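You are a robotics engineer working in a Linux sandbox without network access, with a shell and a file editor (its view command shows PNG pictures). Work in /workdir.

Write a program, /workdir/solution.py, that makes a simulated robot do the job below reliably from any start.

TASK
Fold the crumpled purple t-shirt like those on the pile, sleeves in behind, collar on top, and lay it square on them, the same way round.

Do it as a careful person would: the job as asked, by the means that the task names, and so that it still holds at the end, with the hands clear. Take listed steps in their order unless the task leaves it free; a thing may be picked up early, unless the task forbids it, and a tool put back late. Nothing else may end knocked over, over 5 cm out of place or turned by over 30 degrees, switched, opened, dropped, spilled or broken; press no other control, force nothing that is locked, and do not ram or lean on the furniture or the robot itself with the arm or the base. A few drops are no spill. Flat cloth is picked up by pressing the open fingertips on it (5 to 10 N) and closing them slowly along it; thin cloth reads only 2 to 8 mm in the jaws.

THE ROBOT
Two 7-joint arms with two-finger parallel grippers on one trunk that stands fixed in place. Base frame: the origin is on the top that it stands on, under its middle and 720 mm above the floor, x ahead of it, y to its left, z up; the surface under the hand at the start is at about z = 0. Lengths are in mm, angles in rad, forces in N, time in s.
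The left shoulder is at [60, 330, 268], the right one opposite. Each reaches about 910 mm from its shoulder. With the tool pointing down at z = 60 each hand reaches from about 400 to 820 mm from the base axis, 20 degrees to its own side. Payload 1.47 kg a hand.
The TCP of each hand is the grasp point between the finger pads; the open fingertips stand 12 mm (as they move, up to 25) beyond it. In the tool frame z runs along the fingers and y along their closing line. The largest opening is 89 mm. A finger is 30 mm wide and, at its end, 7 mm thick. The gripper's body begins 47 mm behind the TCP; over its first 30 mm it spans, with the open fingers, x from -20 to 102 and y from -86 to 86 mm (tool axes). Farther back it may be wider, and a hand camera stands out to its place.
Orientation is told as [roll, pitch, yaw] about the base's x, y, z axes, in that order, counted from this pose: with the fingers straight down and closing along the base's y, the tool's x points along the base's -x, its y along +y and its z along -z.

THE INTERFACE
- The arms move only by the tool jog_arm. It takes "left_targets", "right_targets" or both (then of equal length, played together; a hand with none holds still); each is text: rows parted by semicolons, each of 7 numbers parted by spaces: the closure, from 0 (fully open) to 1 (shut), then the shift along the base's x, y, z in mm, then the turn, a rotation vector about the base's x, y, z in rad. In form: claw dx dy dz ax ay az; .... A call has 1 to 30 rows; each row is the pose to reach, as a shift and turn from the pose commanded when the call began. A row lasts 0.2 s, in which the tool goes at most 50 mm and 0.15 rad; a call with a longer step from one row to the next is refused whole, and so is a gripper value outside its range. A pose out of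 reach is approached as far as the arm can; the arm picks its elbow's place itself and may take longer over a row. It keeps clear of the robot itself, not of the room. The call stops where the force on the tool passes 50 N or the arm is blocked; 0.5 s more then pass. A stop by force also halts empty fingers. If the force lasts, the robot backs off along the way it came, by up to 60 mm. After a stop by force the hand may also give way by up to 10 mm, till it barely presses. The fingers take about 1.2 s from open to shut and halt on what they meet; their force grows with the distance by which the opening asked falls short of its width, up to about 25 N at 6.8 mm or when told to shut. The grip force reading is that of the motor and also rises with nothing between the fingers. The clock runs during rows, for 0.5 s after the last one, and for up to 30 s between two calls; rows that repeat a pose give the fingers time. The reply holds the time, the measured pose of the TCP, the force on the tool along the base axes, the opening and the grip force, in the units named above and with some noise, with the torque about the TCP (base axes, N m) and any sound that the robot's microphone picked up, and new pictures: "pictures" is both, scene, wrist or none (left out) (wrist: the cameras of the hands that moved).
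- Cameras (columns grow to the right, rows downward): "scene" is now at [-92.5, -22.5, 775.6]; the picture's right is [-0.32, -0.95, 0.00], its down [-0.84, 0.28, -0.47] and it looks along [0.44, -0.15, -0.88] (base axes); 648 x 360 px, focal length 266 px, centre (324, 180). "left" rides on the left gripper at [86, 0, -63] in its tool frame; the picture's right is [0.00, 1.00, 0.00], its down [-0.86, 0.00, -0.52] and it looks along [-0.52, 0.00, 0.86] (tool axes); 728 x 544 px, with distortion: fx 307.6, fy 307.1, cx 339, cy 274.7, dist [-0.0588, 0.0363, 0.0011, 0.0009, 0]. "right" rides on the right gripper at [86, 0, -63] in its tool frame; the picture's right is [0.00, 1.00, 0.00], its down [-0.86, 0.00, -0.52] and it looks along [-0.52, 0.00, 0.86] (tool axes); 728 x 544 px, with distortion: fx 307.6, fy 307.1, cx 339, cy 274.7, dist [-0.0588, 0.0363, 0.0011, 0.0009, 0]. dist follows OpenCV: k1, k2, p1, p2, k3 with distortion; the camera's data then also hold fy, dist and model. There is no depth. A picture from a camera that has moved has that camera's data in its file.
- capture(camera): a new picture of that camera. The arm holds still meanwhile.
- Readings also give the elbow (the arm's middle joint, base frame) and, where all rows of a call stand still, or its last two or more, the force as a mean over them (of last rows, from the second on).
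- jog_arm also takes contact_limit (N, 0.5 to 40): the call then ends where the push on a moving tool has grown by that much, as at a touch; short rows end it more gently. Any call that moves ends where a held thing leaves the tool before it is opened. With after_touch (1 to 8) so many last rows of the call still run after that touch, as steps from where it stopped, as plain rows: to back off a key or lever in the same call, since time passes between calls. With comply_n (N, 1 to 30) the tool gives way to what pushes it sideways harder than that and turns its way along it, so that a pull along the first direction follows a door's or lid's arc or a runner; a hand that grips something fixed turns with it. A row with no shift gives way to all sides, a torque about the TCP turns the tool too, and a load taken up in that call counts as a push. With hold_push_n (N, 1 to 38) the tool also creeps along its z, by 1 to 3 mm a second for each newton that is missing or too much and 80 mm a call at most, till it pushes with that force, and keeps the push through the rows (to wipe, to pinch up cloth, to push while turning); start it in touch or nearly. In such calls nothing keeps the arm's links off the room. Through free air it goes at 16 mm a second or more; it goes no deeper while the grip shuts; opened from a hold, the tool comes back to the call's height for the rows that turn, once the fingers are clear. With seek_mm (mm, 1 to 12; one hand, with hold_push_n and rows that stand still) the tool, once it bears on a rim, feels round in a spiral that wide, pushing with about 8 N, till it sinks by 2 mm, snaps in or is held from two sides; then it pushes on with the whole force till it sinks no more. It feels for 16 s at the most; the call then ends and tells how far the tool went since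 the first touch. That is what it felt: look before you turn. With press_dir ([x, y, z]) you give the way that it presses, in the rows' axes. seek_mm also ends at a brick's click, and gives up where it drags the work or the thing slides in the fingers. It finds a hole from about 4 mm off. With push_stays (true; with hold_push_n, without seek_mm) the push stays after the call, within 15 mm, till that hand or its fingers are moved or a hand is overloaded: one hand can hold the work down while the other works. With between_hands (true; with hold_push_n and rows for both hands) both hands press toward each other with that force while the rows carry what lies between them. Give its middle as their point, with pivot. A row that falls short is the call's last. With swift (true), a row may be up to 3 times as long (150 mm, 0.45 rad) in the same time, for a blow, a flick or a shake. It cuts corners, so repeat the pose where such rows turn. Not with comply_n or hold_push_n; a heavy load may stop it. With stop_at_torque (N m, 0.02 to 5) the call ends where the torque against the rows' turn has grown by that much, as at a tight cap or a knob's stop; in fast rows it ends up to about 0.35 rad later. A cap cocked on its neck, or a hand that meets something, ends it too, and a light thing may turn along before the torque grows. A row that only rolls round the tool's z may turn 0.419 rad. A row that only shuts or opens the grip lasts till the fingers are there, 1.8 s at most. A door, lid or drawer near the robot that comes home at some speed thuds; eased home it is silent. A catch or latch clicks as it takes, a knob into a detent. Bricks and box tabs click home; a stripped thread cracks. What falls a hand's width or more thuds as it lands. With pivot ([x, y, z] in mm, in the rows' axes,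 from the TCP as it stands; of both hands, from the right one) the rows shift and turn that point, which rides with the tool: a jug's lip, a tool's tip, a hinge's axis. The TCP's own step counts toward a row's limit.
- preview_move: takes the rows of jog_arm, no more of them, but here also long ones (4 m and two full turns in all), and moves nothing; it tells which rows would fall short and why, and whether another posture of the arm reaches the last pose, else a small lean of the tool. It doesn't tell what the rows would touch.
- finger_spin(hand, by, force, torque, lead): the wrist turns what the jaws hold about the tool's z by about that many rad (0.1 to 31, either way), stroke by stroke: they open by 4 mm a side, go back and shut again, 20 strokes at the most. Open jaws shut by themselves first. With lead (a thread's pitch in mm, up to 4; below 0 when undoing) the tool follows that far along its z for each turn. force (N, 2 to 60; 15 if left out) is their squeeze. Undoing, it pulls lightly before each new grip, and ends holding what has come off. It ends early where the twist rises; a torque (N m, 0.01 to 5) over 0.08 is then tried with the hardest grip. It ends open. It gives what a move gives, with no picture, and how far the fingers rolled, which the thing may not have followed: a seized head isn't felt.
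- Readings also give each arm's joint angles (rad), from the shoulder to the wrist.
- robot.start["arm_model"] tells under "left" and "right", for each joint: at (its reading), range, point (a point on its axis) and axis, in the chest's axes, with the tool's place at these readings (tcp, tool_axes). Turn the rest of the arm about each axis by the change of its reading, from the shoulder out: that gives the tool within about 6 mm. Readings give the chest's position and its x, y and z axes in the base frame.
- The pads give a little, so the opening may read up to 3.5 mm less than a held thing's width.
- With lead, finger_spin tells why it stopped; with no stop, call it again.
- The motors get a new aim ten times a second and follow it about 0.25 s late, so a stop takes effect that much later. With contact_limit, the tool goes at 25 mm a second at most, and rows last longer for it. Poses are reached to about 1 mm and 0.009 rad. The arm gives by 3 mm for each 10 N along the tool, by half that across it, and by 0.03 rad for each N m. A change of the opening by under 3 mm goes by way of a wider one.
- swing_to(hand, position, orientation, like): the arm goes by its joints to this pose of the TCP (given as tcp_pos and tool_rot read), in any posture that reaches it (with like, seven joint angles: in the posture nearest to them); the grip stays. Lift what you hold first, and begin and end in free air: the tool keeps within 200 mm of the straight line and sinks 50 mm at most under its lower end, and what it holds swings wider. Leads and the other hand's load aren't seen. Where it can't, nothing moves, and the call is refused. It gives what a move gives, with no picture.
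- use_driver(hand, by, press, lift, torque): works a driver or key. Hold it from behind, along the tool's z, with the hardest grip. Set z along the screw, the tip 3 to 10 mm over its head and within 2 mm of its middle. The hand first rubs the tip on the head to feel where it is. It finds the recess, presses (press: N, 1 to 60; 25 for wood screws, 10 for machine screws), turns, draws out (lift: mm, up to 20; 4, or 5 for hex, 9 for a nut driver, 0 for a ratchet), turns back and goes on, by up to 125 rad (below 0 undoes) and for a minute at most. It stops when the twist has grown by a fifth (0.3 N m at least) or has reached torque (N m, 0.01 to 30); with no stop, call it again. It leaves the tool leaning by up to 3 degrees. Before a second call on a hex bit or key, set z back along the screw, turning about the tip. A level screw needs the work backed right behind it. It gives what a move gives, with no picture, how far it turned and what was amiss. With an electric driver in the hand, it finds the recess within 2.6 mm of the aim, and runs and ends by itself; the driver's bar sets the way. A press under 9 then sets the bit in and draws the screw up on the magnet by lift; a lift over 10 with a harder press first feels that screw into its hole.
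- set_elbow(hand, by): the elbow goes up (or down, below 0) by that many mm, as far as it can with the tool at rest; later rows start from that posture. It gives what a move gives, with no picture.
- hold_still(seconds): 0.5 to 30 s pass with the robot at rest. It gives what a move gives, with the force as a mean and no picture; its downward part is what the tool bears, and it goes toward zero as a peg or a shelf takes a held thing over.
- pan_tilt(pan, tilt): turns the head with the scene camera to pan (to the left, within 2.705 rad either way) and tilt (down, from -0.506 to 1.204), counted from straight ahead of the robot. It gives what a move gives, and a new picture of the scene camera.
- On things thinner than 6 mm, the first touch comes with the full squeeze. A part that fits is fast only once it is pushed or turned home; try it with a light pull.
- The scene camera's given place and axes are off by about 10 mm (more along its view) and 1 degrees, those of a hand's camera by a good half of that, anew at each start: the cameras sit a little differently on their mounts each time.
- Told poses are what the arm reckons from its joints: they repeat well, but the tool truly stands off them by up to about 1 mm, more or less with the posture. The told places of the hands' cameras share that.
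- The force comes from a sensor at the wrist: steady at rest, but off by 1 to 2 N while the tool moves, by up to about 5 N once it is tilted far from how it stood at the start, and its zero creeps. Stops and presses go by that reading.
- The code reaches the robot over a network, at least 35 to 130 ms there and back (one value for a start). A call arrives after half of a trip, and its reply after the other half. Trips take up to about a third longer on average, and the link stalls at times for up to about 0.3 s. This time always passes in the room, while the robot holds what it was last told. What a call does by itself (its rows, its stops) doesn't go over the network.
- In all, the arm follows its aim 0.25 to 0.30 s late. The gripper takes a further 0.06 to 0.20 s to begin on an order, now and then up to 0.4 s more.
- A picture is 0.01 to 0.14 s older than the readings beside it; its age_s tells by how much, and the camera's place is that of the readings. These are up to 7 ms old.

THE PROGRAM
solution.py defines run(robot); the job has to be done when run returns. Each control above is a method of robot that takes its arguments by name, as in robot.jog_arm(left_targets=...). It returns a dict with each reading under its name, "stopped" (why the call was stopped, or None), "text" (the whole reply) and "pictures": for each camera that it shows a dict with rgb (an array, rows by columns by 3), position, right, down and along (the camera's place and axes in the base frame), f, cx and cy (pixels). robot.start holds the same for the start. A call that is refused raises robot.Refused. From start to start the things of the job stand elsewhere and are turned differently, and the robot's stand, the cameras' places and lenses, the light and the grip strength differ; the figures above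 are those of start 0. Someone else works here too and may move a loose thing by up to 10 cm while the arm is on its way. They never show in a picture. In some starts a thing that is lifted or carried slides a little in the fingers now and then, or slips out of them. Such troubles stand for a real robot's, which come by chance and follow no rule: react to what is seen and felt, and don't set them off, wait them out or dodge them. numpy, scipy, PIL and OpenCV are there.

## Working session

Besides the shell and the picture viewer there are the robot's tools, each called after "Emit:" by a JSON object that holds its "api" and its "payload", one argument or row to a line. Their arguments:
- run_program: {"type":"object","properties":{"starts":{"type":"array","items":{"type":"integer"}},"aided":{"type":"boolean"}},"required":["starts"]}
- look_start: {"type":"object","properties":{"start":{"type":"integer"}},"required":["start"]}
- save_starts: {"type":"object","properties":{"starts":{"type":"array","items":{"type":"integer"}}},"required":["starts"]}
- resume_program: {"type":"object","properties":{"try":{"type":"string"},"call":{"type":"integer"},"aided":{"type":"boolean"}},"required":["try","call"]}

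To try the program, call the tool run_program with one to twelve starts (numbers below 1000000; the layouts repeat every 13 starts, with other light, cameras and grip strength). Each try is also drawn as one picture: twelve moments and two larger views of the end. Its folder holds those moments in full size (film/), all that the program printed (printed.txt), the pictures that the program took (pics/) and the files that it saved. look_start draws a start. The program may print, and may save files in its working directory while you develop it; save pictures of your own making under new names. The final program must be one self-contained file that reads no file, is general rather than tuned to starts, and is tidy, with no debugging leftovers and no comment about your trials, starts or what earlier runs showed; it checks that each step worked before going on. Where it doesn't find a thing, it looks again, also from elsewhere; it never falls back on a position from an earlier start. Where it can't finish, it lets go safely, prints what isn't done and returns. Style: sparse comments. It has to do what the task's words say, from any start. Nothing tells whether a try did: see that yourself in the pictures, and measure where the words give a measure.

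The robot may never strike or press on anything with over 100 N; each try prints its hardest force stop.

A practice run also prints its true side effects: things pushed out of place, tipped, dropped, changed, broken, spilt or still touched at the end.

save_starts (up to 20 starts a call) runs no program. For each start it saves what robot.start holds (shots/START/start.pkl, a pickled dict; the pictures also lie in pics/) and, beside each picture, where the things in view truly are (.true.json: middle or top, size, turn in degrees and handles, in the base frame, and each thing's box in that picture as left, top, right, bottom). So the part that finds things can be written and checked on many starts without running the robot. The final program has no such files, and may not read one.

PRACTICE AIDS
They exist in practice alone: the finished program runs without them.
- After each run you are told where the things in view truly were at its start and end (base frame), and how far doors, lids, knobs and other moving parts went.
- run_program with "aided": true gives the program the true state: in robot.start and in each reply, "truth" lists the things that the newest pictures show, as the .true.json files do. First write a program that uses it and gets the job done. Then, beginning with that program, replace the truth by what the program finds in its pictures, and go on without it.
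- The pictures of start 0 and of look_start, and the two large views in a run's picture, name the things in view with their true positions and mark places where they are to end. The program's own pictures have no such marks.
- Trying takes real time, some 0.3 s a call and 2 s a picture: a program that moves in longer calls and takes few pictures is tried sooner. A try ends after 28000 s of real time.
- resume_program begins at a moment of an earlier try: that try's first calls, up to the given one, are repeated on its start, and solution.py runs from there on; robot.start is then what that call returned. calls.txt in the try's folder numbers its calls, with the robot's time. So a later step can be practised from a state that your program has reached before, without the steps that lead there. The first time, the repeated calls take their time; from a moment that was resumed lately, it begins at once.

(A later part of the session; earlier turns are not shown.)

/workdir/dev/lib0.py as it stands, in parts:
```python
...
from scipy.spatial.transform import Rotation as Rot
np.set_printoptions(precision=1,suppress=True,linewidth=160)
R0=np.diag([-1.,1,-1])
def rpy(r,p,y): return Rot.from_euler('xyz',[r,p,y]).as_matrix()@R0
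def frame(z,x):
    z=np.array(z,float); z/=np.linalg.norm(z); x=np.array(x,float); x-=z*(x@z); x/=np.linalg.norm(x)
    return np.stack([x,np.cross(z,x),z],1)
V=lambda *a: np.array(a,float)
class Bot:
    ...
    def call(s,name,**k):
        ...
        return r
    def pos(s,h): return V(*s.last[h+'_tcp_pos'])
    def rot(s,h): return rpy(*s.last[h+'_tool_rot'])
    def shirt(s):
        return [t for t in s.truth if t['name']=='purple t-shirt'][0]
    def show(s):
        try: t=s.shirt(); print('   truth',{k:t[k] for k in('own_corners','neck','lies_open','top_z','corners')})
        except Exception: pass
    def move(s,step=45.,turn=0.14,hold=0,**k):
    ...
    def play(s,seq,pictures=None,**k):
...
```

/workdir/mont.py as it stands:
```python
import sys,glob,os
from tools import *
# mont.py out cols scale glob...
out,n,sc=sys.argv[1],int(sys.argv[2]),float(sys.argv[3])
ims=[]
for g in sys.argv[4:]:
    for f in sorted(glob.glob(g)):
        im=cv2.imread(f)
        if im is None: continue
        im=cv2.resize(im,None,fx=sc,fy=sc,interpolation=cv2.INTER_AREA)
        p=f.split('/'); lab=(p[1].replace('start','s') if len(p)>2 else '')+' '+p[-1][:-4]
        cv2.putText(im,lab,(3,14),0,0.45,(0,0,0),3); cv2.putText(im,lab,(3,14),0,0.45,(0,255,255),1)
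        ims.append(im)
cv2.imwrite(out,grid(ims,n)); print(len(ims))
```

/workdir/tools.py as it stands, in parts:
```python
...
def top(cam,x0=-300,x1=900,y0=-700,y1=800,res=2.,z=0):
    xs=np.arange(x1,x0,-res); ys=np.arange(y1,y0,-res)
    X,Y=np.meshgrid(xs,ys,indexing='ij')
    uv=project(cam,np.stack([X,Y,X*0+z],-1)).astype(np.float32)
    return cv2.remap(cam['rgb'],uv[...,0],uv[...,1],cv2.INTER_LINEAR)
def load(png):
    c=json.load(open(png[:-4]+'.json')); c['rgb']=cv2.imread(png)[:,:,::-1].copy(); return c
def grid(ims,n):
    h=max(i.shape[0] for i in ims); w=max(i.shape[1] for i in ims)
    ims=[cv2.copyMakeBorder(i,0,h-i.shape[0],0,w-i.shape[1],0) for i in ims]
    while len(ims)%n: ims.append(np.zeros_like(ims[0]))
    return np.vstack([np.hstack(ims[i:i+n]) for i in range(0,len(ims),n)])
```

Emit:
{"api": "run_program", "payload": {
  "starts": [4,17,12,25,38,51],
  "aided": true
}}

```text
start 4: the program ran to its end; ended at 21 s after 338 calls; force stops 0; side effects: none; picture: runs/004_start4/film.png
truly, at the start (base frame, mm): purple t-shirt middle [455.0, -39.0, 24.0], its own corners (two of the hem, then the upper outer ends) [[462.0, 30.0, 1.0], [459.0, 4.0, 2.0], [402.0, -58.0, 1.0], [580.0, 5.0, 1.0]], the middle of its top edge [490.0, -96.0, 2.0], 20% lying open; folded purple t-shirt middle [549.0, 256.0, 31.0], turned -179.0 degrees; folded purple t-shirt middle [552.0, 259.0, 10.0], turned 179.0 degrees
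truly, at the end (base frame, mm): purple t-shirt middle [455.0, -39.0, 24.0], its own corners (two of the hem, then the upper outer ends) [[462.0, 30.0, 1.0], [459.0, 4.0, 2.0], [402.0, -58.0, 1.0], [580.0, 5.0, 1.0]], the middle of its top edge [490.0, -96.0, 2.0], 20% lying open; folded purple t-shirt middle [549.0, 256.0, 31.0], turned -179.0 degrees; folded purple t-shirt middle [552.0, 259.0, 10.0], turned 179.0 degrees
; short by 1.0 mm and 1.396 rad; another posture of the arm reaches the last pose)
      150 200 left hand would fall short: row 1, 2, 3 (row 1: joint 7 at its end (1 is at the shoulder); short by 1.0 mm and 1.396 rad; another posture of the arm reaches the last pose)
150  X X X X X X X X X X X X X X
      100 0 left hand would fall short: row 1, 2, 3 (row 1: joint 7 at its end (1 is at the shoulder); short by 1.0 mm and 1.396 rad; another posture of the arm reaches the last pose)
      100 200 left hand would fall short: row 1, 2, 3 (row 1: joint 7 at its end (1 is at the shoulder); short by 1.0 mm and 1.396 rad; no clear posture reaches the last pose from here; it does with the tool turned
100  X X X X X X X X X X X X X X
      50 0 left hand would fall short: row 1, 2, 3 (row 1: joint 7 at its end (1 is at the shoulder); short by 1.0 mm and 1.396 rad; no clear posture reaches the last pose from here; it does with the tool turned
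      50 200 left hand would fall short: row 1, 2, 3 (row 1: joint 7 at its end (1 is at the shoulder); short by 1.0 mm and 1.396 rad; no clear posture reaches the last pose from here; it does with the tool turned
50  X X X X X X X X X X X X X X
cam near
400  . . . . . . . . . . . . . .
350  . . . . . . . . . . . . . .
300  . . . . . . . . . . . . . .
250  . . . . . . . . . . . . . .
200  . . . . . . . . . X X X X .
      150 200 left hand would fall short: row 3 (row 3: joint 2, 4 at its end (1 is at the shoulder); short by 43.0 mm and 0.0 rad; another posture of the arm reaches the last pose)
150  . . . . . . . . X X X X X X
      100 0 left hand would fall short: row 3 (row 3: the arm would meet the robot's body; short by 94.0 mm and 0.0 rad; no clear posture reaches the last pose from here; it does with the tool turned by [0.0, 0.2
      100 200 left hand would fall short: row 2, 3 (row 2: the arm would meet the robot's body; short by 10.0 mm and 0.0 rad; no clear posture reaches the last pose from here; it does with the tool turned by [0.192
100  X . . . X . . . X X X X X X
      50 0 left hand would fall short: row 2, 3 (row 2: the arm would meet the robot's body; short by 43.0 mm and 0.0 rad; no clear posture reaches the last pose from here; it does with the tool turned by [0.367
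      50 200 left hand would fall short: row 2, 3 (row 2: the arm would meet the robot's body; short by 44.0 mm and 0.0 rad; no clear posture reaches the last pose from here; it does with the tool turned by [0.367
50  X . . X X X . . X X X X X X

start 17: the program ran to its end; ended at 45 s after 338 calls; force stops 0; side effects: none; picture: runs/004_start17/film.png
truly, at the start (base frame, mm): purple t-shirt middle [455.0, -39.0, 24.0], its own corners (two of the hem, then the upper outer ends) [[462.0, 30.0, 1.0], [459.0, 4.0, 2.0], [402.0, -58.0, 1.0], [580.0, 5.0, 1.0]], the middle of its top edge [490.0, -96.0, 2.0], 20% lying open; folded purple t-shirt middle [549.0, 256.0, 31.0], turned -179.0 degrees; folded purple t-shirt middle [552.0, 259.0, 10.0], turned 179.0 degrees
truly, at the end (base frame, mm): purple t-shirt middle [455.0, -39.0, 24.0], its own corners (two of the hem, then the upper outer ends) [[462.0, 30.0, 1.0], [459.0, 4.0, 2.0], [402.0, -58.0, 1.0], [580.0, 5.0, 1.0]], the middle of its top edge [490.0, -96.0, 2.0], 20% lying open; folded purple t-shirt middle [549.0, 256.0, 31.0], turned -179.0 degrees
hort by 1.0 mm and 1.396 rad; another posture of the arm reaches the last pose)
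      150 200 right hand would fall short: row 1, 2, 3 (row 1: joint 7 at its end (1 is at the shoulder); short by 1.0 mm and 1.396 rad; another posture of the arm reaches the last pose)
150  X X X X X X X X X X X X X X
      100 0 right hand would fall short: row 1, 2, 3 (row 1: joint 7 at its end (1 is at the shoulder); short by 1.0 mm and 1.396 rad; another posture of the arm reaches the last pose)
      100 200 right hand would fall short: row 1, 2, 3 (row 1: joint 7 at its end (1 is at the shoulder); short by 1.0 mm and 1.396 rad; no clear posture reaches the last pose from here; it does with the tool turne
100  X X X X X X X X X X X X X X
      50 0 right hand would fall short: row 1, 2, 3 (row 1: joint 7 at its end (1 is at the shoulder); short by 1.0 mm and 1.396 rad; no clear posture reaches the last pose from here; it does with the tool turne
      50 200 right hand would fall short: row 1, 2, 3 (row 1: joint 7 at its end (1 is at the shoulder); short by 1.0 mm and 1.396 rad; no clear posture reaches the last pose from here; it does with the tool turne
50  X X X X X X X X X X X X X X
cam near
400  . . . . . . . . . . . . . .
350  . . . . . . . . . . . . . .
300  . . . . . . . . . . . . . .
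250  . . . . . . . . . . . . . .
200  . . . . . . . . . X X X X .
      150 200 right hand would fall short: row 3 (row 3: joint 2, 4 at its end (1 is at the shoulder); short by 49.0 mm and 0.0 rad; another posture of the arm reaches the last pose)
150  . . . . . . . . X X X X X X
      100 0 right hand would fall short: row 3 (row 3: the arm would meet the robot's body; short by 98.0 mm and 0.0 rad; no clear posture reaches the last pose from here; it does with the tool turned by [0.0, 0.
      100 200 right hand would fall short: row 2, 3 (row 2: the arm would meet the robot's body; short by 12.0 mm and 0.0 rad; no clear posture reaches the last pose from here; it does with the tool turned by [-0.2
100  X . . . X . . . X X X X X X
      50 0 right hand would fall short: row 2, 3 (row 2: the arm would meet the robot's body; short by 44.0 mm and 0.0 rad; no clear posture reaches the last pose from here; it does with the tool turned by [0.36
      50 200 right hand would fall short: row 2, 3 (row 2: the arm would meet the robot's body; short by 50.0 mm and 0.0 rad; no clear posture reaches the last pose from here; it does with the tool turned by [-0.5
50  X . . X X X . . X X X X X X

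start 12: the program ran to its end; ended at 49 s after 19 calls; force stops 1, the hardest at 50 N; side effects: none; picture: runs/004_start12/film.png
truly, at the start (base frame, mm): purple t-shirt middle [249.0, -276.0, 24.0], its own corners (two of the hem, then the upper outer ends) [[307.0, -238.0, 1.0], [285.0, -251.0, 2.0], [200.0, -247.0, 1.0], [362.0, -344.0, 1.0]], the middle of its top edge [227.0, -339.0, 2.0], 21% lying open; folded purple t-shirt middle [555.0, -299.0, 31.0], turned 91.0 degrees; folded purple t-shirt middle [558.0, -303.0, 10.0], turned 89.0 degrees
truly, at the end (base frame, mm): purple t-shirt middle [425.0, 5.0, 9.0], its own corners (two of the hem, then the upper outer ends) [[354.0, 72.0, 1.0], [547.0, 274.0, 6.0], [214.0, 135.0, 1.0], [517.0, -259.0, 48.0]], the middle of its top edge [289.0, -130.0, 2.0], 67% lying open; folded purple t-shirt middle [586.0, -306.0, 31.0], turned 92.0 degrees; folded purple t-shirt middle [583.0, -308.0, 10.0], turned 89.0 degrees
, 208.0], [356.0, 12.0, 233.0], [418.0, 11.0, 756.0]], 'neck': [461.0, -28.0, 479.0], 'lies_open': 0.11, 'top_z': 766.0, 'corners': [[508.0, 47.0, 282.0], [362.0, 103.0, 277.0], [380.0, -35.0, 324.0], [516.0, -28.0, 343.0]]}
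#12 jog_arm real 8 t=28.7 L [449.7, 17.3, 223.0] g2.8 F[0.2, -0.5, 0.2] R [399.1, -0.1, 758.9] g2.3 F[-0.4, 0.7, -0.8] 
#13 capture real 1 t=28.7 L [449.7, 17.3, 223.0] g2.8 F[0.2, -0.5, 0.2] R [399.1, -0.1, 758.9] g2.3 F[-0.4, 0.7, -0.8] 
   truth {'own_corners': [[429.0, -20.0, 371.0], [450.0, 0.0, 208.0], [368.0, 3.0, 232.0], [418.0, 11.0, 757.0]], 'neck': [470.0, -25.0, 480.0], 'lies_open': 0.11, 'top_z': 766.0, 'corners': [[413.0, 108.0, 307.0], [358.0, 93.0, 276.0], [398.0, -45.0, 333.0], [523.0, -5.0, 342.0]]}
#14 jog_arm real 24 t=34.0 L [350.7, 272.6, 479.4] g2.3 F[0.0, -1.8, -0.6] R [349.9, -272.2, 480.2] g2.3 F[0.2, 1.1, -0.3] 
#15 pan_tilt real 7 t=35.4 L [350.6, 272.6, 479.4] g2.3 F[0.1, -1.7, -0.3] R [349.9, -272.2, 480.2] g2.3 F[0.1, 1.1, -0.2] 
   truth {'own_corners': [[382.0, 67.0, 274.0], [340.0, 261.0, 463.0], [325.0, 125.0, 140.0], [354.0, -259.0, 462.0]], 'neck': [341.0, -132.0, 233.0], 'lies_open': 0.19, 'top_z': 492.0, 'corners': [[347.0, 273.0, 480.0], [320.0, -260.0, 459.0], [361.0, -265.0, 470.0], [370.0, 277.0, 488.0]]}
#16 jog_arm real 20 t=39.8 L [508.8, 272.5, 41.1] g2.3 F[0.3, -1.1, -0.2] R [516.7, -273.3, 60.8] g2.3 F[-3.3, -0.9, 6.5] stopped in row 18 (right hand): the force on the tool passed its limit at 50 N (the readings are from after the stop); the commanded pose is now the measured one
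   truth {'own_corners': [[353.0, 73.0, 1.0], [498.0, 261.0, 26.0], [214.0, 135.0, 1.0], [521.0, -260.0, 43.0]], 'neck': [289.0, -129.0, 2.0], 'lies_open': 0.65, 'top_z': 56.0, 'corners': [[529.0, 277.0, 49.0], [217.0, 148.0, 10.0], [309.0, -184.0, 2.0], [529.0, -267.0, 52.0]]}
#17 jog_arm real 10 t=42.0 L [509.7, 272.7, 41.4] g44.9 F[0.2, -0.7, -0.1] R [517.8, -272.6, 61.8] g45.3 F[0.2, 1.3, 3.2] 
#18 jog_arm real 8 t=47.2 L [449.9, 300.2, 350.0] g44.9 F[0.3, 0.0, -0.3] R [448.8, -299.1, 346.8] g43.9 F[-0.1, 0.1, 0.1] 
#19 pan_tilt real 1 t=48.5 L [450.0, 300.0, 350.1] g44.9 F[0.4, 0.0, -0.2] R [448.9, -299.1, 346.8] g43.9 F[0.1, 0.0, 0.4] 
   truth {'own_corners': [[354.0, 72.0, 1.0], [547.0, 274.0, 6.0], [214.0, 135.0, 1.0], [517.0, -259.0, 48.0]], 'neck': [289.0, -130.0, 2.0], 'lies_open': 0.67, 'top_z': 60.0, 'corners': [[218.0, 147.0, 10.0], [309.0, -185.0, 2.0], [525.0, -266.0, 50.0], [573.0, 257.0, 4.0]]}

start 25: the program ran to its end; ended at 52 s after 19 calls; force stops 0; side effects: none; picture: runs/004_start25/film.png
truly, at the start (base frame, mm): purple t-shirt middle [249.0, -276.0, 24.0], its own corners (two of the hem, then the upper outer ends) [[307.0, -238.0, 1.0], [285.0, -251.0, 2.0], [200.0, -247.0, 1.0], [362.0, -344.0, 1.0]], the middle of its top edge [227.0, -339.0, 2.0], 21% lying open; folded purple t-shirt middle [555.0, -299.0, 31.0], turned 91.0 degrees; folded purple t-shirt middle [558.0, -303.0, 10.0], turned 89.0 degrees
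truly, at the end (base frame, mm): purple t-shirt middle [573.0, 112.0, 15.0], its own corners (two of the hem, then the upper outer ends) [[416.0, 81.0, 2.0], [455.0, 197.0, 2.0], [461.0, 167.0, 23.0], [593.0, -147.0, 1.0]], the middle of its top edge [560.0, 103.0, 14.0], 36% lying open; folded purple t-shirt middle [555.0, -328.0, 31.0], turned 88.0 degrees; folded purple t-shirt middle [561.0, -314.0, 10.0], turned 88.0 degrees
9, -52.0, 375.9] g88.8 F[0.0, 0.3, 0.1] R [398.1, -0.3, 758.5] g2.2 F[0.1, -0.2, -0.6] 
   truth {'own_corners': [[430.0, -110.0, 391.0], [494.0, -81.0, 215.0], [384.0, -84.0, 243.0], [417.0, 12.0, 751.0]], 'neck': [429.0, -62.0, 489.0], 'lies_open': 0.1, 'top_z': 766.0, 'corners': [[535.0, -24.0, 317.0], [366.0, -12.0, 293.0], [354.0, -109.0, 339.0], [530.0, -66.0, 350.0]]}
#12 jog_arm real 33 t=31.5 L [413.3, -51.6, 376.0] g7.0 F[-0.1, 0.6, 0.0] R [398.1, -0.3, 758.5] g2.2 F[0.1, -0.4, -0.8] 
#13 capture real 1 t=31.5 L [413.3, -51.6, 376.0] g7.0 F[-0.1, 0.6, 0.0] R [398.1, -0.3, 758.5] g2.2 F[0.1, -0.4, -0.8] 
   truth {'own_corners': [[498.0, 86.0, 382.0], [434.0, -138.0, 224.0], [371.0, -67.0, 248.0], [417.0, 12.0, 751.0]], 'neck': [429.0, -65.0, 485.0], 'lies_open': 0.11, 'top_z': 766.0, 'corners': [[490.0, 94.0, 384.0], [376.0, -103.0, 331.0], [448.0, -140.0, 253.0], [498.0, 86.0, 382.0]]}
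#14 jog_arm real 37 t=36.5 L [349.3, 190.9, 479.4] g7.0 F[-0.1, -4.5, -0.8] R [350.2, -191.1, 480.0] g2.2 F[0.4, 4.8, 0.2] 
#15 pan_tilt real 8 t=37.9 L [349.3, 190.9, 479.4] g7.0 F[-0.2, -4.8, -0.9] R [350.2, -191.1, 480.0] g2.2 F[0.3, 4.7, 0.2] 
   truth {'own_corners': [[382.0, 87.0, 237.0], [329.0, 218.0, 317.0], [257.0, 196.0, 389.0], [349.0, -176.0, 461.0]], 'neck': [341.0, 87.0, 429.0], 'lies_open': 0.18, 'top_z': 522.0, 'corners': [[325.0, 246.0, 382.0], [253.0, 220.0, 407.0], [326.0, -183.0, 471.0], [362.0, -183.0, 470.0]]}
#16 jog_arm real 25 t=42.5 L [590.2, 190.1, 36.5] g7.0 F[-0.7, -3.9, 0.9] R [589.3, -189.6, 40.0] g2.2 F[-2.0, 4.9, 9.7] 
   truth {'own_corners': [[410.0, 87.0, 2.0], [453.0, 198.0, 2.0], [461.0, 165.0, 23.0], [590.0, -176.0, 22.0]], 'neck': [558.0, 87.0, 9.0], 'lies_open': 0.3, 'top_z': 79.0, 'corners': [[455.0, 213.0, 13.0], [566.0, -182.0, 31.0], [602.0, -183.0, 30.0], [617.0, 201.0, 55.0]]}
#17 jog_arm real 16 t=45.1 L [589.7, 187.0, 36.6] g44.0 F[0.0, 0.1, -0.2] R [590.9, -186.5, 46.8] g44.0 F[-1.4, 2.6, 11.4] 
#18 jog_arm real 13 t=50.5 L [450.7, 307.7, 349.2] g44.0 F[0.0, -0.7, 0.4] R [449.0, -307.3, 338.5] g44.4 F[-0.2, -0.4, -0.5] 
#19 pan_tilt real 1 t=51.8 L [451.5, 306.7, 348.5] g44.0 F[0.1, -0.7, 0.0] R [449.1, -307.0, 338.2] g44.4 F[0.0, -0.4, -0.5] 
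   truth {'own_corners': [[416.0, 81.0, 2.0], [455.0, 197.0, 2.0], [461.0, 167.0, 23.0], [593.0, -147.0, 1.0]], 'neck': [560.0, 103.0, 14.0], 'lies_open': 0.36, 'top_z': 58.0, 'corners': [[568.0, 287.0, 11.0], [412.0, 76.0, 10.0], [603.0, -153.0, 2.0], [651.0, -72.0, 8.0]]}

start 38: the program ran to its end; ended at 50 s after 19 calls; force stops 1, the hardest at 50 N; side effects: none; picture: runs/004_start38/film.png
truly, at the start (base frame, mm): purple t-shirt middle [249.0, -276.0, 24.0], its own corners (two of the hem, then the upper outer ends) [[307.0, -238.0, 1.0], [285.0, -251.0, 2.0], [200.0, -247.0, 1.0], [362.0, -344.0, 1.0]], the middle of its top edge [227.0, -339.0, 2.0], 21% lying open; folded purple t-shirt middle [555.0, -299.0, 31.0], turned 91.0 degrees; folded purple t-shirt middle [558.0, -303.0, 10.0], turned 89.0 degrees
truly, at the end (base frame, mm): purple t-shirt middle [408.0, 8.0, 11.0], its own corners (two of the hem, then the upper outer ends) [[340.0, 64.0, 2.0], [515.0, 258.0, 3.0], [208.0, 144.0, 1.0], [474.0, -258.0, 47.0]], the middle of its top edge [297.0, -119.0, 2.0], 63% lying open; folded purple t-shirt middle [558.0, -303.0, 31.0], turned 93.0 degrees; folded purple t-shirt middle [560.0, -306.0, 10.0], turned 90.0 degrees
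5.0, 209.0], [371.0, -3.0, 233.0], [419.0, 12.0, 752.0]], 'neck': [427.0, -22.0, 479.0], 'lies_open': 0.11, 'top_z': 766.0, 'corners': [[417.0, 115.0, 299.0], [348.0, 46.0, 249.0], [491.0, -64.0, 345.0], [527.0, -14.0, 300.0]]}
#12 jog_arm real 18 t=30.4 L [464.5, 26.3, 223.3] g2.3 F[0.6, 1.0, -0.2] R [399.2, -0.3, 758.1] g2.3 F[0.2, 0.2, -0.7] 
#13 capture real 2 t=30.4 L [464.5, 26.3, 223.3] g2.3 F[0.6, 1.0, -0.2] R [399.2, -0.3, 758.1] g2.3 F[0.2, 0.2, -0.7] 
   truth {'own_corners': [[427.0, 3.0, 368.0], [464.0, 14.0, 209.0], [368.0, -3.0, 233.0], [419.0, 12.0, 752.0]], 'neck': [424.0, -24.0, 479.0], 'lies_open': 0.11, 'top_z': 766.0, 'corners': [[393.0, 109.0, 306.0], [358.0, -49.0, 328.0], [506.0, -59.0, 336.0], [494.0, 28.0, 327.0]]}
#14 jog_arm real 23 t=35.6 L [350.0, 272.5, 480.3] g2.3 F[0.4, -0.3, -0.6] R [349.7, -272.3, 480.2] g2.3 F[0.4, 1.2, -0.6] 
#15 pan_tilt real 7 t=37.1 L [349.8, 272.3, 480.1] g2.3 F[0.1, -0.6, -0.9] R [349.7, -272.2, 480.2] g2.3 F[0.2, 1.1, -0.5] 
   truth {'own_corners': [[388.0, 61.0, 259.0], [338.0, 264.0, 469.0], [321.0, 141.0, 161.0], [350.0, -258.0, 461.0]], 'neck': [336.0, -121.0, 241.0], 'lies_open': 0.19, 'top_z': 494.0, 'corners': [[337.0, 270.0, 477.0], [326.0, -265.0, 470.0], [361.0, -265.0, 469.0], [375.0, 274.0, 486.0]]}
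#16 jog_arm real 20 t=41.4 L [482.2, 272.4, 60.9] g2.3 F[0.4, -0.1, -0.6] R [482.1, -271.1, 64.5] g2.3 F[-0.3, 1.0, 1.0] stopped in row 18 (right hand): the force on the tool passed its limit at 50 N (the readings are from after the stop); the commanded pose is now the measured one
   truth {'own_corners': [[340.0, 66.0, 2.0], [470.0, 264.0, 50.0], [208.0, 144.0, 1.0], [483.0, -257.0, 45.0]], 'neck': [298.0, -118.0, 2.0], 'lies_open': 0.6, 'top_z': 75.0, 'corners': [[507.0, 274.0, 66.0], [211.0, 157.0, 10.0], [317.0, -166.0, 18.0], [494.0, -264.0, 54.0]]}
#17 jog_arm real 7 t=43.1 L [483.2, 272.8, 61.8] g43.9 F[0.5, 0.6, 0.0] R [482.9, -272.5, 66.2] g45.2 F[0.1, 0.4, 2.7] 
#18 jog_arm real 8 t=48.4 L [448.7, 299.9, 349.9] g43.9 F[-0.3, 0.0, 0.1] R [449.0, -299.6, 349.1] g44.5 F[0.1, 0.1, -0.1] 
#19 pan_tilt real 1 t=49.7 L [449.8, 300.1, 350.6] g44.5 F[0.0, -0.3, 0.3] R [449.1, -299.6, 348.8] g44.5 F[-0.1, 0.0, 0.0] 
   truth {'own_corners': [[340.0, 64.0, 2.0], [515.0, 258.0, 3.0], [208.0, 144.0, 1.0], [474.0, -258.0, 47.0]], 'neck': [297.0, -119.0, 2.0], 'lies_open': 0.63, 'top_z': 58.0, 'corners': [[211.0, 157.0, 10.0], [244.0, -89.0, 2.0], [486.0, -268.0, 51.0], [545.0, 255.0, 15.0]]}

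start 51: the program ran to its end; ended at 49 s after 19 calls; force stops 0; side effects: none; picture: runs/004_start51/film.png
truly, at the start (base frame, mm): purple t-shirt middle [249.0, -276.0, 24.0], its own corners (two of the hem, then the upper outer ends) [[307.0, -238.0, 1.0], [285.0, -251.0, 2.0], [200.0, -247.0, 1.0], [362.0, -344.0, 1.0]], the middle of its top edge [227.0, -339.0, 2.0], 21% lying open; folded purple t-shirt middle [555.0, -299.0, 31.0], turned 91.0 degrees; folded purple t-shirt middle [558.0, -303.0, 10.0], turned 89.0 degrees
truly, at the end (base frame, mm): purple t-shirt middle [564.0, 98.0, 13.0], its own corners (two of the hem, then the upper outer ends) [[391.0, 98.0, 2.0], [449.0, 229.0, 3.0], [469.0, 193.0, 34.0], [589.0, -178.0, 3.0]], the middle of its top edge [493.0, 71.0, 8.0], 41% lying open; folded purple t-shirt middle [556.0, -330.0, 31.0], turned 90.0 degrees; folded purple t-shirt middle [559.0, -314.0, 10.0], turned 89.0 degrees
, -29.9, 371.4] g88.9 F[-0.3, -1.1, -0.1] R [397.7, -0.3, 758.7] g2.4 F[-0.8, -0.4, -0.2] 
   truth {'own_corners': [[428.0, -87.0, 384.0], [487.0, -53.0, 214.0], [372.0, -59.0, 242.0], [417.0, 11.0, 752.0]], 'neck': [426.0, -52.0, 488.0], 'lies_open': 0.1, 'top_z': 768.0, 'corners': [[533.0, 4.0, 302.0], [376.0, 16.0, 291.0], [344.0, -87.0, 338.0], [530.0, -54.0, 348.0]]}
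#12 jog_arm real 12 t=29.2 L [415.9, -29.6, 371.4] g4.9 F[-0.2, -1.0, 0.1] R [397.7, -0.2, 758.7] g2.4 F[-0.7, -0.3, -0.2] 
#13 capture real 1 t=29.2 L [415.9, -29.6, 371.4] g4.9 F[-0.2, -1.0, 0.1] R [397.7, -0.2, 758.7] g2.4 F[-0.7, -0.3, -0.2] 
   truth {'own_corners': [[526.0, 77.0, 385.0], [467.0, -111.0, 230.0], [393.0, -66.0, 245.0], [417.0, 11.0, 752.0]], 'neck': [429.0, -66.0, 484.0], 'lies_open': 0.11, 'top_z': 768.0, 'corners': [[478.0, 92.0, 368.0], [345.0, -58.0, 333.0], [463.0, -122.0, 232.0], [537.0, 58.0, 383.0]]}
#14 jog_arm real 28 t=34.2 L [350.0, 191.4, 479.9] g4.9 F[-0.8, -3.8, -1.4] R [349.7, -191.7, 479.8] g2.4 F[-0.1, 2.9, 0.3] 
#15 pan_tilt real 10 t=35.9 L [350.0, 191.4, 479.9] g4.9 F[-0.6, -3.6, -1.4] R [349.7, -191.7, 479.8] g2.4 F[-0.1, 2.9, 0.5] 
   truth {'own_corners': [[383.0, 87.0, 230.0], [313.0, 217.0, 315.0], [261.0, 173.0, 370.0], [350.0, -178.0, 461.0]], 'neck': [340.0, 61.0, 359.0], 'lies_open': 0.17, 'top_z': 518.0, 'corners': [[372.0, 218.0, 317.0], [292.0, 251.0, 470.0], [327.0, -185.0, 470.0], [362.0, -185.0, 470.0]]}
#16 jog_arm real 29 t=40.5 L [590.3, 191.9, 35.9] g4.9 F[-1.2, -3.5, 0.1] R [590.4, -191.5, 38.4] g2.4 F[-0.2, 3.1, 2.6] 
   truth {'own_corners': [[391.0, 98.0, 2.0], [456.0, 223.0, 10.0], [474.0, 189.0, 43.0], [591.0, -178.0, 19.0]], 'neck': [494.0, 73.0, 9.0], 'lies_open': 0.32, 'top_z': 75.0, 'corners': [[456.0, 223.0, 10.0], [568.0, -185.0, 29.0], [603.0, -185.0, 29.0], [607.0, 215.0, 63.0]]}
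#17 jog_arm real 13 t=42.9 L [590.5, 194.1, 35.6] g44.8 F[0.0, -1.1, 1.5] R [591.6, -188.4, 44.2] g43.0 F[-2.3, 3.4, 13.2] 
#18 jog_arm real 17 t=48.1 L [449.5, 298.8, 350.3] g44.8 F[-0.1, 0.1, 0.1] R [448.4, -305.3, 341.2] g44.1 F[0.1, 0.0, 0.0] 
#19 pan_tilt real 1 t=49.4 L [449.8, 298.8, 350.1] g44.8 F[0.1, 0.1, 0.0] R [448.6, -304.9, 340.9] g44.1 F[0.1, -0.1, 0.2] 
   truth {'own_corners': [[391.0, 98.0, 2.0], [449.0, 229.0, 3.0], [469.0, 193.0, 34.0], [589.0, -178.0, 3.0]], 'neck': [493.0, 71.0, 8.0], 'lies_open': 0.41, 'top_z': 57.0, 'corners': [[610.0, 283.0, 28.0], [389.0, 96.0, 12.0], [599.0, -185.0, 2.0], [629.0, -121.0, 6.0]]}
```

```bash
cd /workdir; grep -E "^(cam|[0-9]+ )" runs/004_start4/printed.txt | head -9; grep -E "^ +(100|150|200) " runs/004_start4/printed.txt | head -6; ls runs/004_start12/pics/*png | xargs -n1 basename | tr '\n' ' '; grep -A1 -E "^#(7|8|9|10|11) " runs/004_start12/printed.txt | grep truth | cut -c1-130;  python3 mont.py v/a.png 4 0.68 'runs/004_start12/pics/0[0-9][0-9]_scene.png' 'runs/004_start12/pics/0[0-9][0-9]_left.png' 'runs/004_start12/pics/0[1-9][0-9]_right.png'
```

```text
cam outer side
400  X X . . X X X X X X X X X X
350  X X . . . . X X X X X X X X
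300  X X . . . . . X X X X X X X
250  X X . . . . . . X X X X X X
200  X X X . . . . . X X X X X X
150  X X X . . . . . X X X X X X
100  X X X X X . . . X X X X X X
50  X X X X X X . . X X X X X X
      200 200 left hand would fall short: row 3 (row 3: joint 2, 7 at its end (1 is at the shoulder); short by 22.0 mm and 0.0 rad; another posture of the arm reaches the last pose)
      150 200 left hand would fall short: row 3 (row 3: joint 2, 4 at its end (1 is at the shoulder); short by 43.0 mm and 0.0 rad; another posture of the arm reaches the last pose)
      100 0 left hand would fall short: row 3 (row 3: the arm would meet the robot's body; short by 39.0 mm and 0.0 rad; no clear posture reaches the last pose from here)
      100 200 left hand would fall short: row 2, 3 (row 2: the arm would meet the robot's body; short by 37.0 mm and 0.0 rad; no clear posture reaches the last pose from here; it does with the tool turned by [0.367
      200 0 left hand would fall short: row 1, 2, 3 (row 1: joint 7 at its end (1 is at the shoulder); short by 1.0 mm and 1.396 rad; another posture of the arm reaches the last pose)
      200 200 left hand would fall short: row 1, 2, 3 (row 1: joint 7 at its end (1 is at the shoulder); short by 1.0 mm and 1.396 rad; another posture of the arm reaches the last pose)
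000_left.png 000_right.png 000_scene.png 008_left.png 008_right.png 008_scene.png 013_left.png 013_scene.png 015_left.png 018_scene.png 022_left.png 022_right.png 022_scene.png 023_scene.png    truth {'own_corners': [[425.0, -11.0, 370.0], [449.0, 14.0, 208.0], [356.0, 8.0, 233.0], [418.0, 11.0, 757.0]], 'neck': [462.0,
   truth {'own_corners': [[425.0, -10.0, 370.0], [449.0, 13.0, 207.0], [355.0, 1.0, 233.0], [418.0, 11.0, 757.0]], 'neck': [462.0,
   truth {'own_corners': [[425.0, -4.0, 370.0], [450.0, 24.0, 208.0], [357.0, 16.0, 233.0], [418.0, 11.0, 757.0]], 'neck': [462.0,
   truth {'own_corners': [[425.0, -8.0, 370.0], [451.0, 15.0, 208.0], [356.0, 7.0, 233.0], [418.0, 11.0, 757.0]], 'neck': [460.0, 
   truth {'own_corners': [[425.0, -6.0, 370.0], [449.0, 21.0, 208.0], [356.0, 12.0, 233.0], [418.0, 11.0, 756.0]], 'neck': [461.0,
12
```

View /workdir/v/a.png

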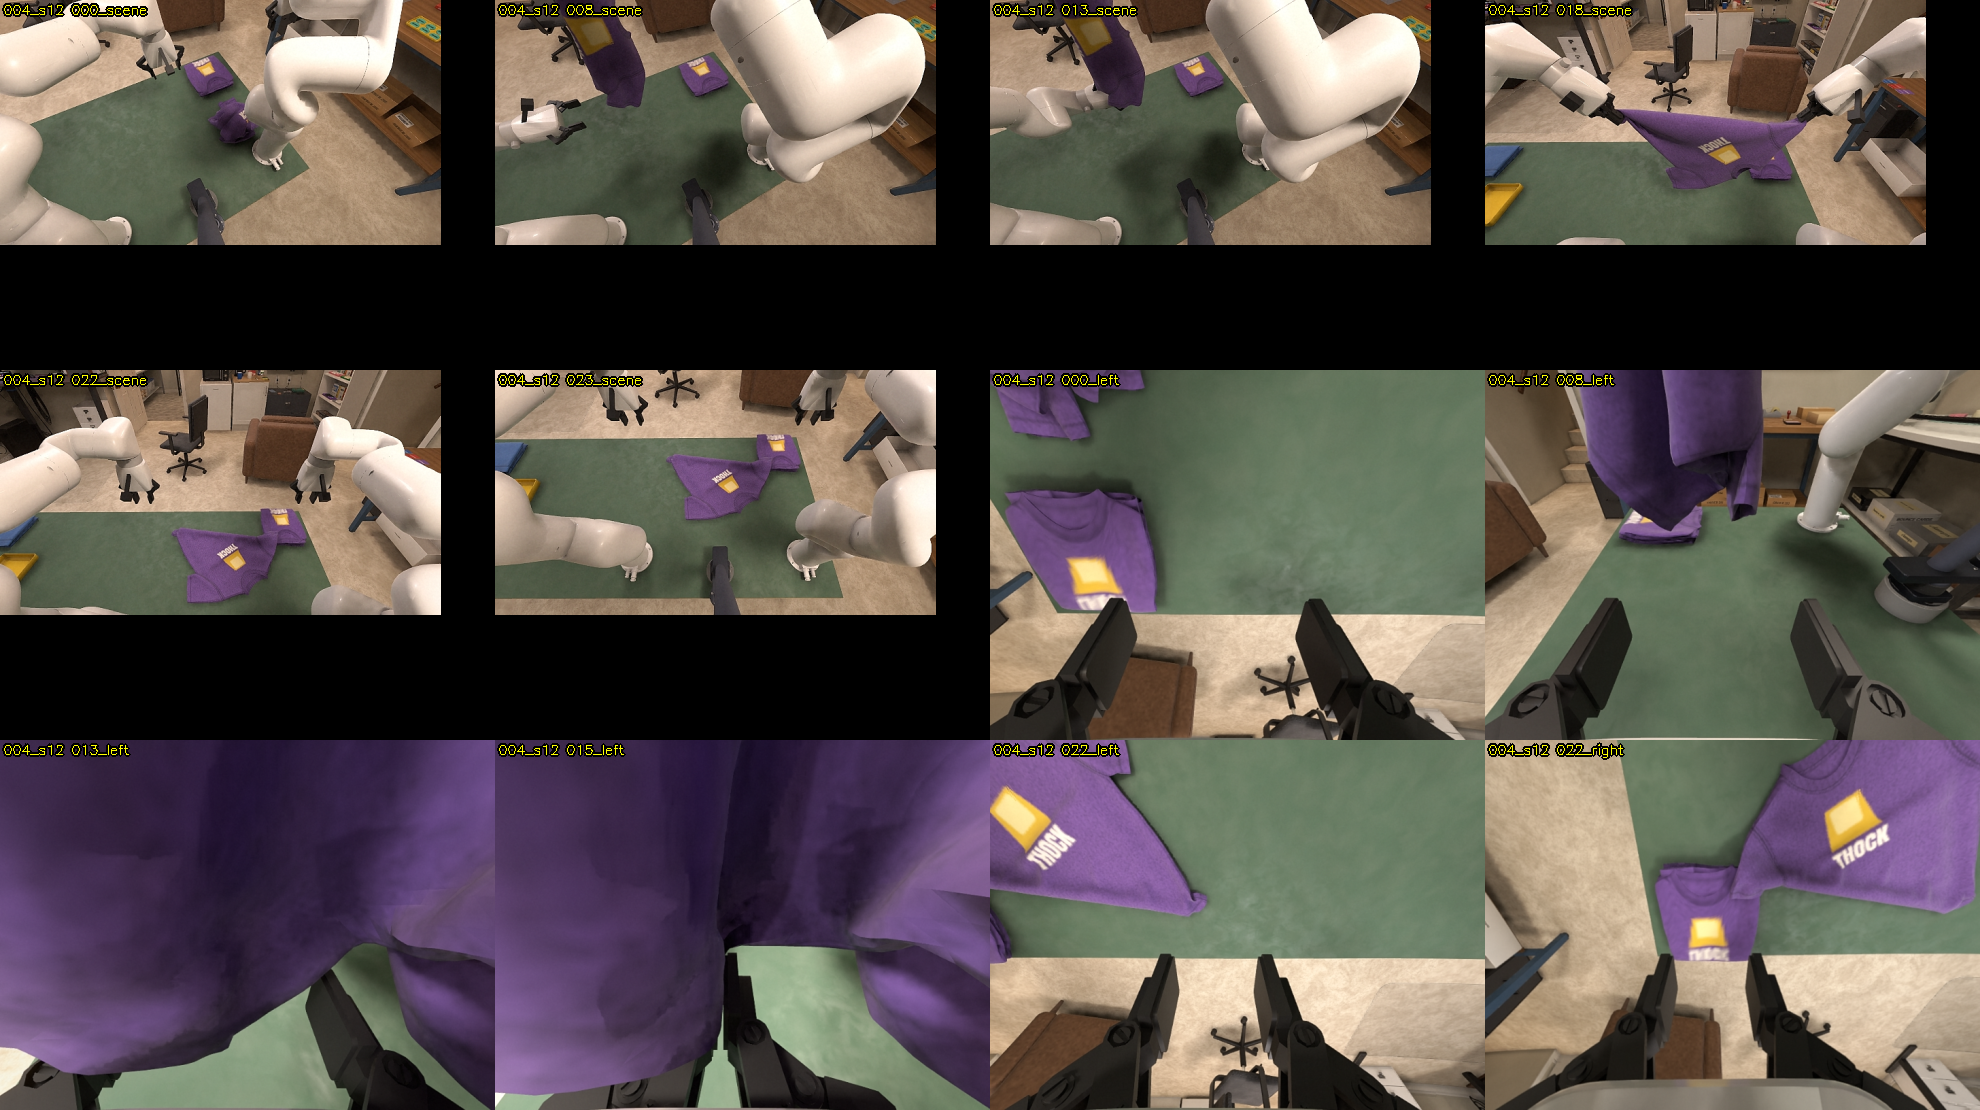

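```bash
cd /workdir; python3 -c "
from tools import *
ims=[]
for f in ['runs/004_start12/pics/023_scene.png','runs/004_start12/pics/022_right.png']:
  a=top(load(f),150,650,-350,350,0.75,3)[:,:,::-1].copy()
  for x in range(200,650,100): cv2.line(a,(0,int((650-x)/.75)),(2000,int((650-x)/.75)),(255,255,0),1)
  for y in range(-300,350,100): cv2.line(a,(int((350-y)/.75),0),(int((350-y)/.75),2000),(255,255,0),1)
  ims.append(a)
cv2.imwrite('v/a.png',grid(ims,2))
"; python3 mont.py v/b.png 2 1 'runs/004_start25/pics/008_left.png' 'runs/004_start38/pics/008_left.png'
```

```text
2
```

View /workdir/v/a.png

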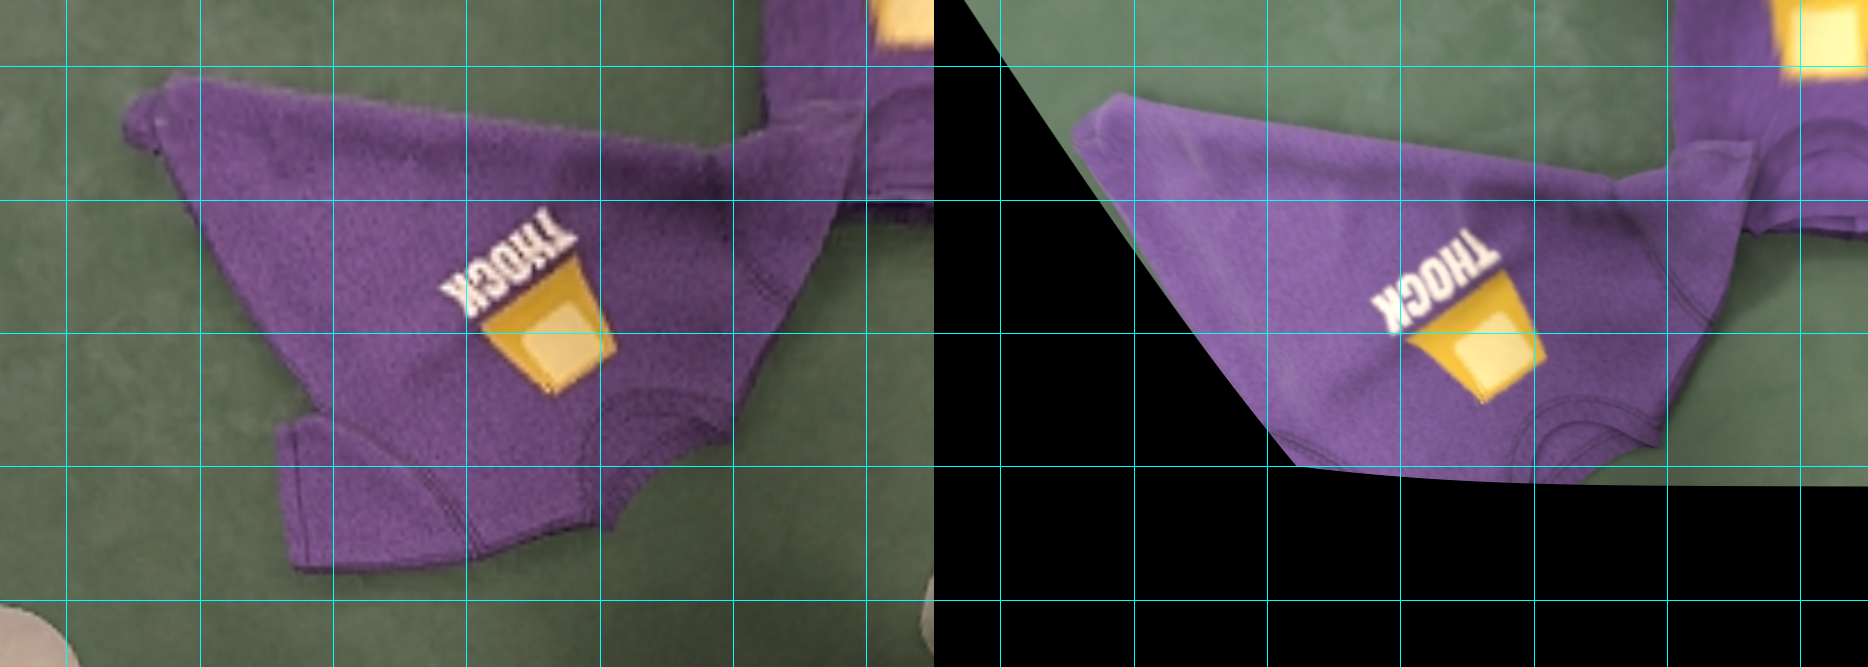

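View /workdir/v/b.png

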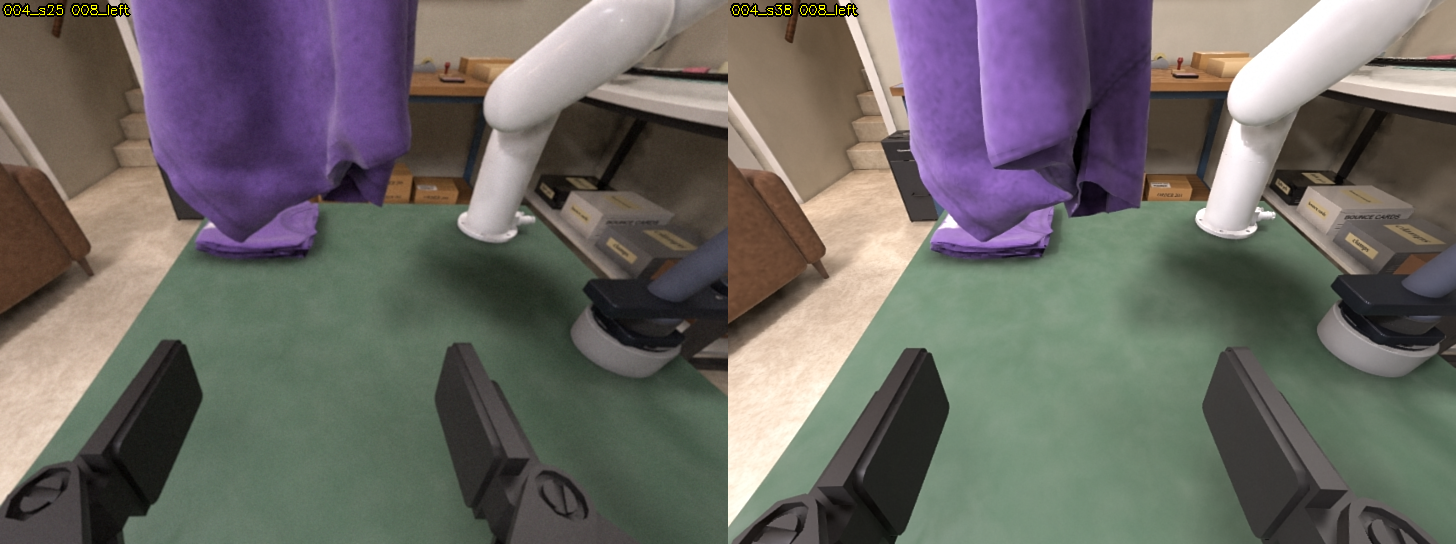

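```bash
cd /workdir; python3 - <<'E'
s=open('dev/lib0.py').read()
s=s.replace("np.set_printoptions","LOG=open('log.txt','w')\ndef print(*a,**k):\n    LOG.write(' '.join(str(x) for x in a)+'\\n'); LOG.flush()\nnp.set_printoptions")
s=s.replace("    def pos(s,h)","""    def snap(s,name,*cams):
        import cv2,json
        for c in cams:
            p=s.pics[c]; cv2.imwrite(f'{name}_{c}.png',p['rgb'][:,:,::-1]); json.dump({k:np.asarray(v).tolist() for k,v in p.items() if k!='rgb'},open(f'{name}_{c}.json','w'))
    def pos(s,h)""")
open('dev/lib0.py','w').write(s)
E
cat > dev/pre.py <<'E'
def pinch(b,pts,open_=0.5,push=6):
    b.move(**{h:[(V(p[0],p[1],80),R,open_),(V(p[0],p[1],28),)] for h,(p,R) in pts.items()})
    b.play({h:[(b.pos(h),b.rot(h),c) for c in np.linspace(open_,1,4)[1:].tolist()+[1]] for h in pts},hold_push_n=push)
def yaw(a): return rpy(0,0,np.radians(a))
def prefix(b,Y=150):
    t=b.shirt(); c=V(*t['own_corners'][3]); m=V(*t['centre'])
    d=(m-c)*[1,1,0]; d/=np.linalg.norm(d)
    p=c+d*5
    b.move(left=(V(400,300,400),rpy(0,0,0)))
    pinch(b,{'right':(p,rpy(0,0,0))},0.6)
    side=frame((0,-1,-0.15),(0,0,1))
    b.move(right=[(V(p[0],p[1],300),),(V(400,0,760),frame((0.8,0.5,-0.3),(0,0,-1)))],left=(V(400,220,260),side,0),step=35,hold=5,pictures='wrist'); b.show()
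    q=V(*b.shirt()['own_corners'][1])
    b.move(left=[(q+V(0,90,15),),(q+V(0,0,15),)],step=35); b.show()
    b.move(left=(None,None,1))
    D=545
    RL=frame((0,-0.5,-0.86),(1,0,0)); RR=frame((0,0.5,-0.86),(-1,0,0))
    RL=frame((0,-0.5,-0.86),(-1,0,0))
    Hh=365; x0=200
    b.move(left=[(V(400,Y+150,380),frame((0,-1,-1),(0,-1,1))),(V(x0,Y+D/2,420),RL)],right=[(V(400,Y-120,620),None),(V(x0,Y-D/2,420),RR)],step=40)
    b.move(left=[(V(x0+30,Y+D/2,Hh-40),),(V(x0+Hh+20,Y+D/2,45),)],right=[(V(x0+30,Y-D/2,Hh-40),),(V(x0+Hh+20,Y-D/2,45),)],step=35); b.show()
    b.move(left=[(None,None,0.5),(V(450,Y+250,250),yaw(0))],right=[(None,None,0.5),(V(450,Y-350,250),yaw(0))])
    b.call('pan_tilt',pan=0.2,tilt=1.05); b.show(); b.snap('a_diag','scene')
def shirt_frame(b):
    t=b.shirt(); N=V(*t['neck'][:2]); H=V(*t['own_corners'][1][:2]); B=V(*t['own_corners'][2][:2])
    M=np.array([[0,-15],[-172,-467],[-267,-117.]]); P=np.array([N,H,B])
    A=(P-P.mean(0)).T@(M-M.mean(0)); U,_,W=np.linalg.svd(A); R=U@W
    o=N-R@M[0]
    return o,R
E
cat > dev/e3.py <<'E'
def run(robot):
    k=int(os.getcwd().split('start')[-1])//13
    b=Bot(robot); b.show(); Y=150
    prefix(b,Y)
    o,R=shirt_frame(b); print('frame',o,R.round(2),np.linalg.det(R))
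    S,ins,par,rot={0:(103,8,0,0),1:(103,25,0,0),2:(103,14,1,0),3:(103,8,0,60),4:(103,25,0,60),5:(148,10,0,0),6:(200,10,0,0),7:(148,14,1,0),8:(125,15,0,60),9:(230,14,1,0)}[k]
    top=np.interp(S,[56,148,267],[0,-39,-117])
    P=sorted([o+R@V(s*S,top-ins) for s in(-1,1)],key=lambda p:-p[1])
    e=P[0]-P[1]; a=np.degrees(np.arctan2(e[1],e[0]))-90
    print('P',P,a)
    aL,aR=(180,-180) if par else (270,-270)
    b.move(left=[(V(420,Y+200,200),yaw(aL/3)),(None,yaw(2*aL/3)),(V(P[0][0]+60,P[0][1]+60,150),yaw(aL+a))],right=[(V(400,Y-250,200),yaw(aR/3)),(None,yaw(2*aR/3)),(V(P[1][0]+60,P[1][1]-60,150),yaw(aR+a))])
    pinch(b,{'left':(P[0],yaw(aL+a)),'right':(P[1],yaw(aR+a))})
    b.call('capture',camera='left'); b.call('capture',camera='right'); b.snap('b_pinch','left','right')
    D=2*S-4
    b.move(left=[(V(*P[0],150),),(V(300,Y+D/2,530),yaw(aL))],right=[(V(*P[1],150),),(V(300,Y-D/2,530),yaw(aR))],step=35,hold=3); 
    if rot: b.move(left=(None,yaw(aL+rot)),right=(None,yaw(aR-rot)),hold=2)
    b.call('pan_tilt',pan=0.35,tilt=0.75); b.show(); b.snap('c_hang','scene')
    x0=130
    b.move(left=[(V(x0+60,Y+D/2,480),),(V(x0+110,Y+D/2,400),),(V(x0+470,Y+D/2,32),)],right=[(V(x0+60,Y-D/2,480),),(V(x0+110,Y-D/2,400),),(V(x0+470,Y-D/2,32),)],step=35); b.show()
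    b.move(left=[(None,None,0.4),(b.pos('left')+V(0,0,60),),(V(500,Y+350,300),yaw(aL))],right=[(None,None,0.4),(b.pos('right')+V(0,0,60),),(V(500,Y-350,300),yaw(aR))])
    b.call('pan_tilt',pan=0.2,tilt=1.05); b.show(); b.snap('d_laid','scene')
E
cat dev/lib0.py dev/pre.py dev/e3.py > solution.py
```

```text
(no output)
```

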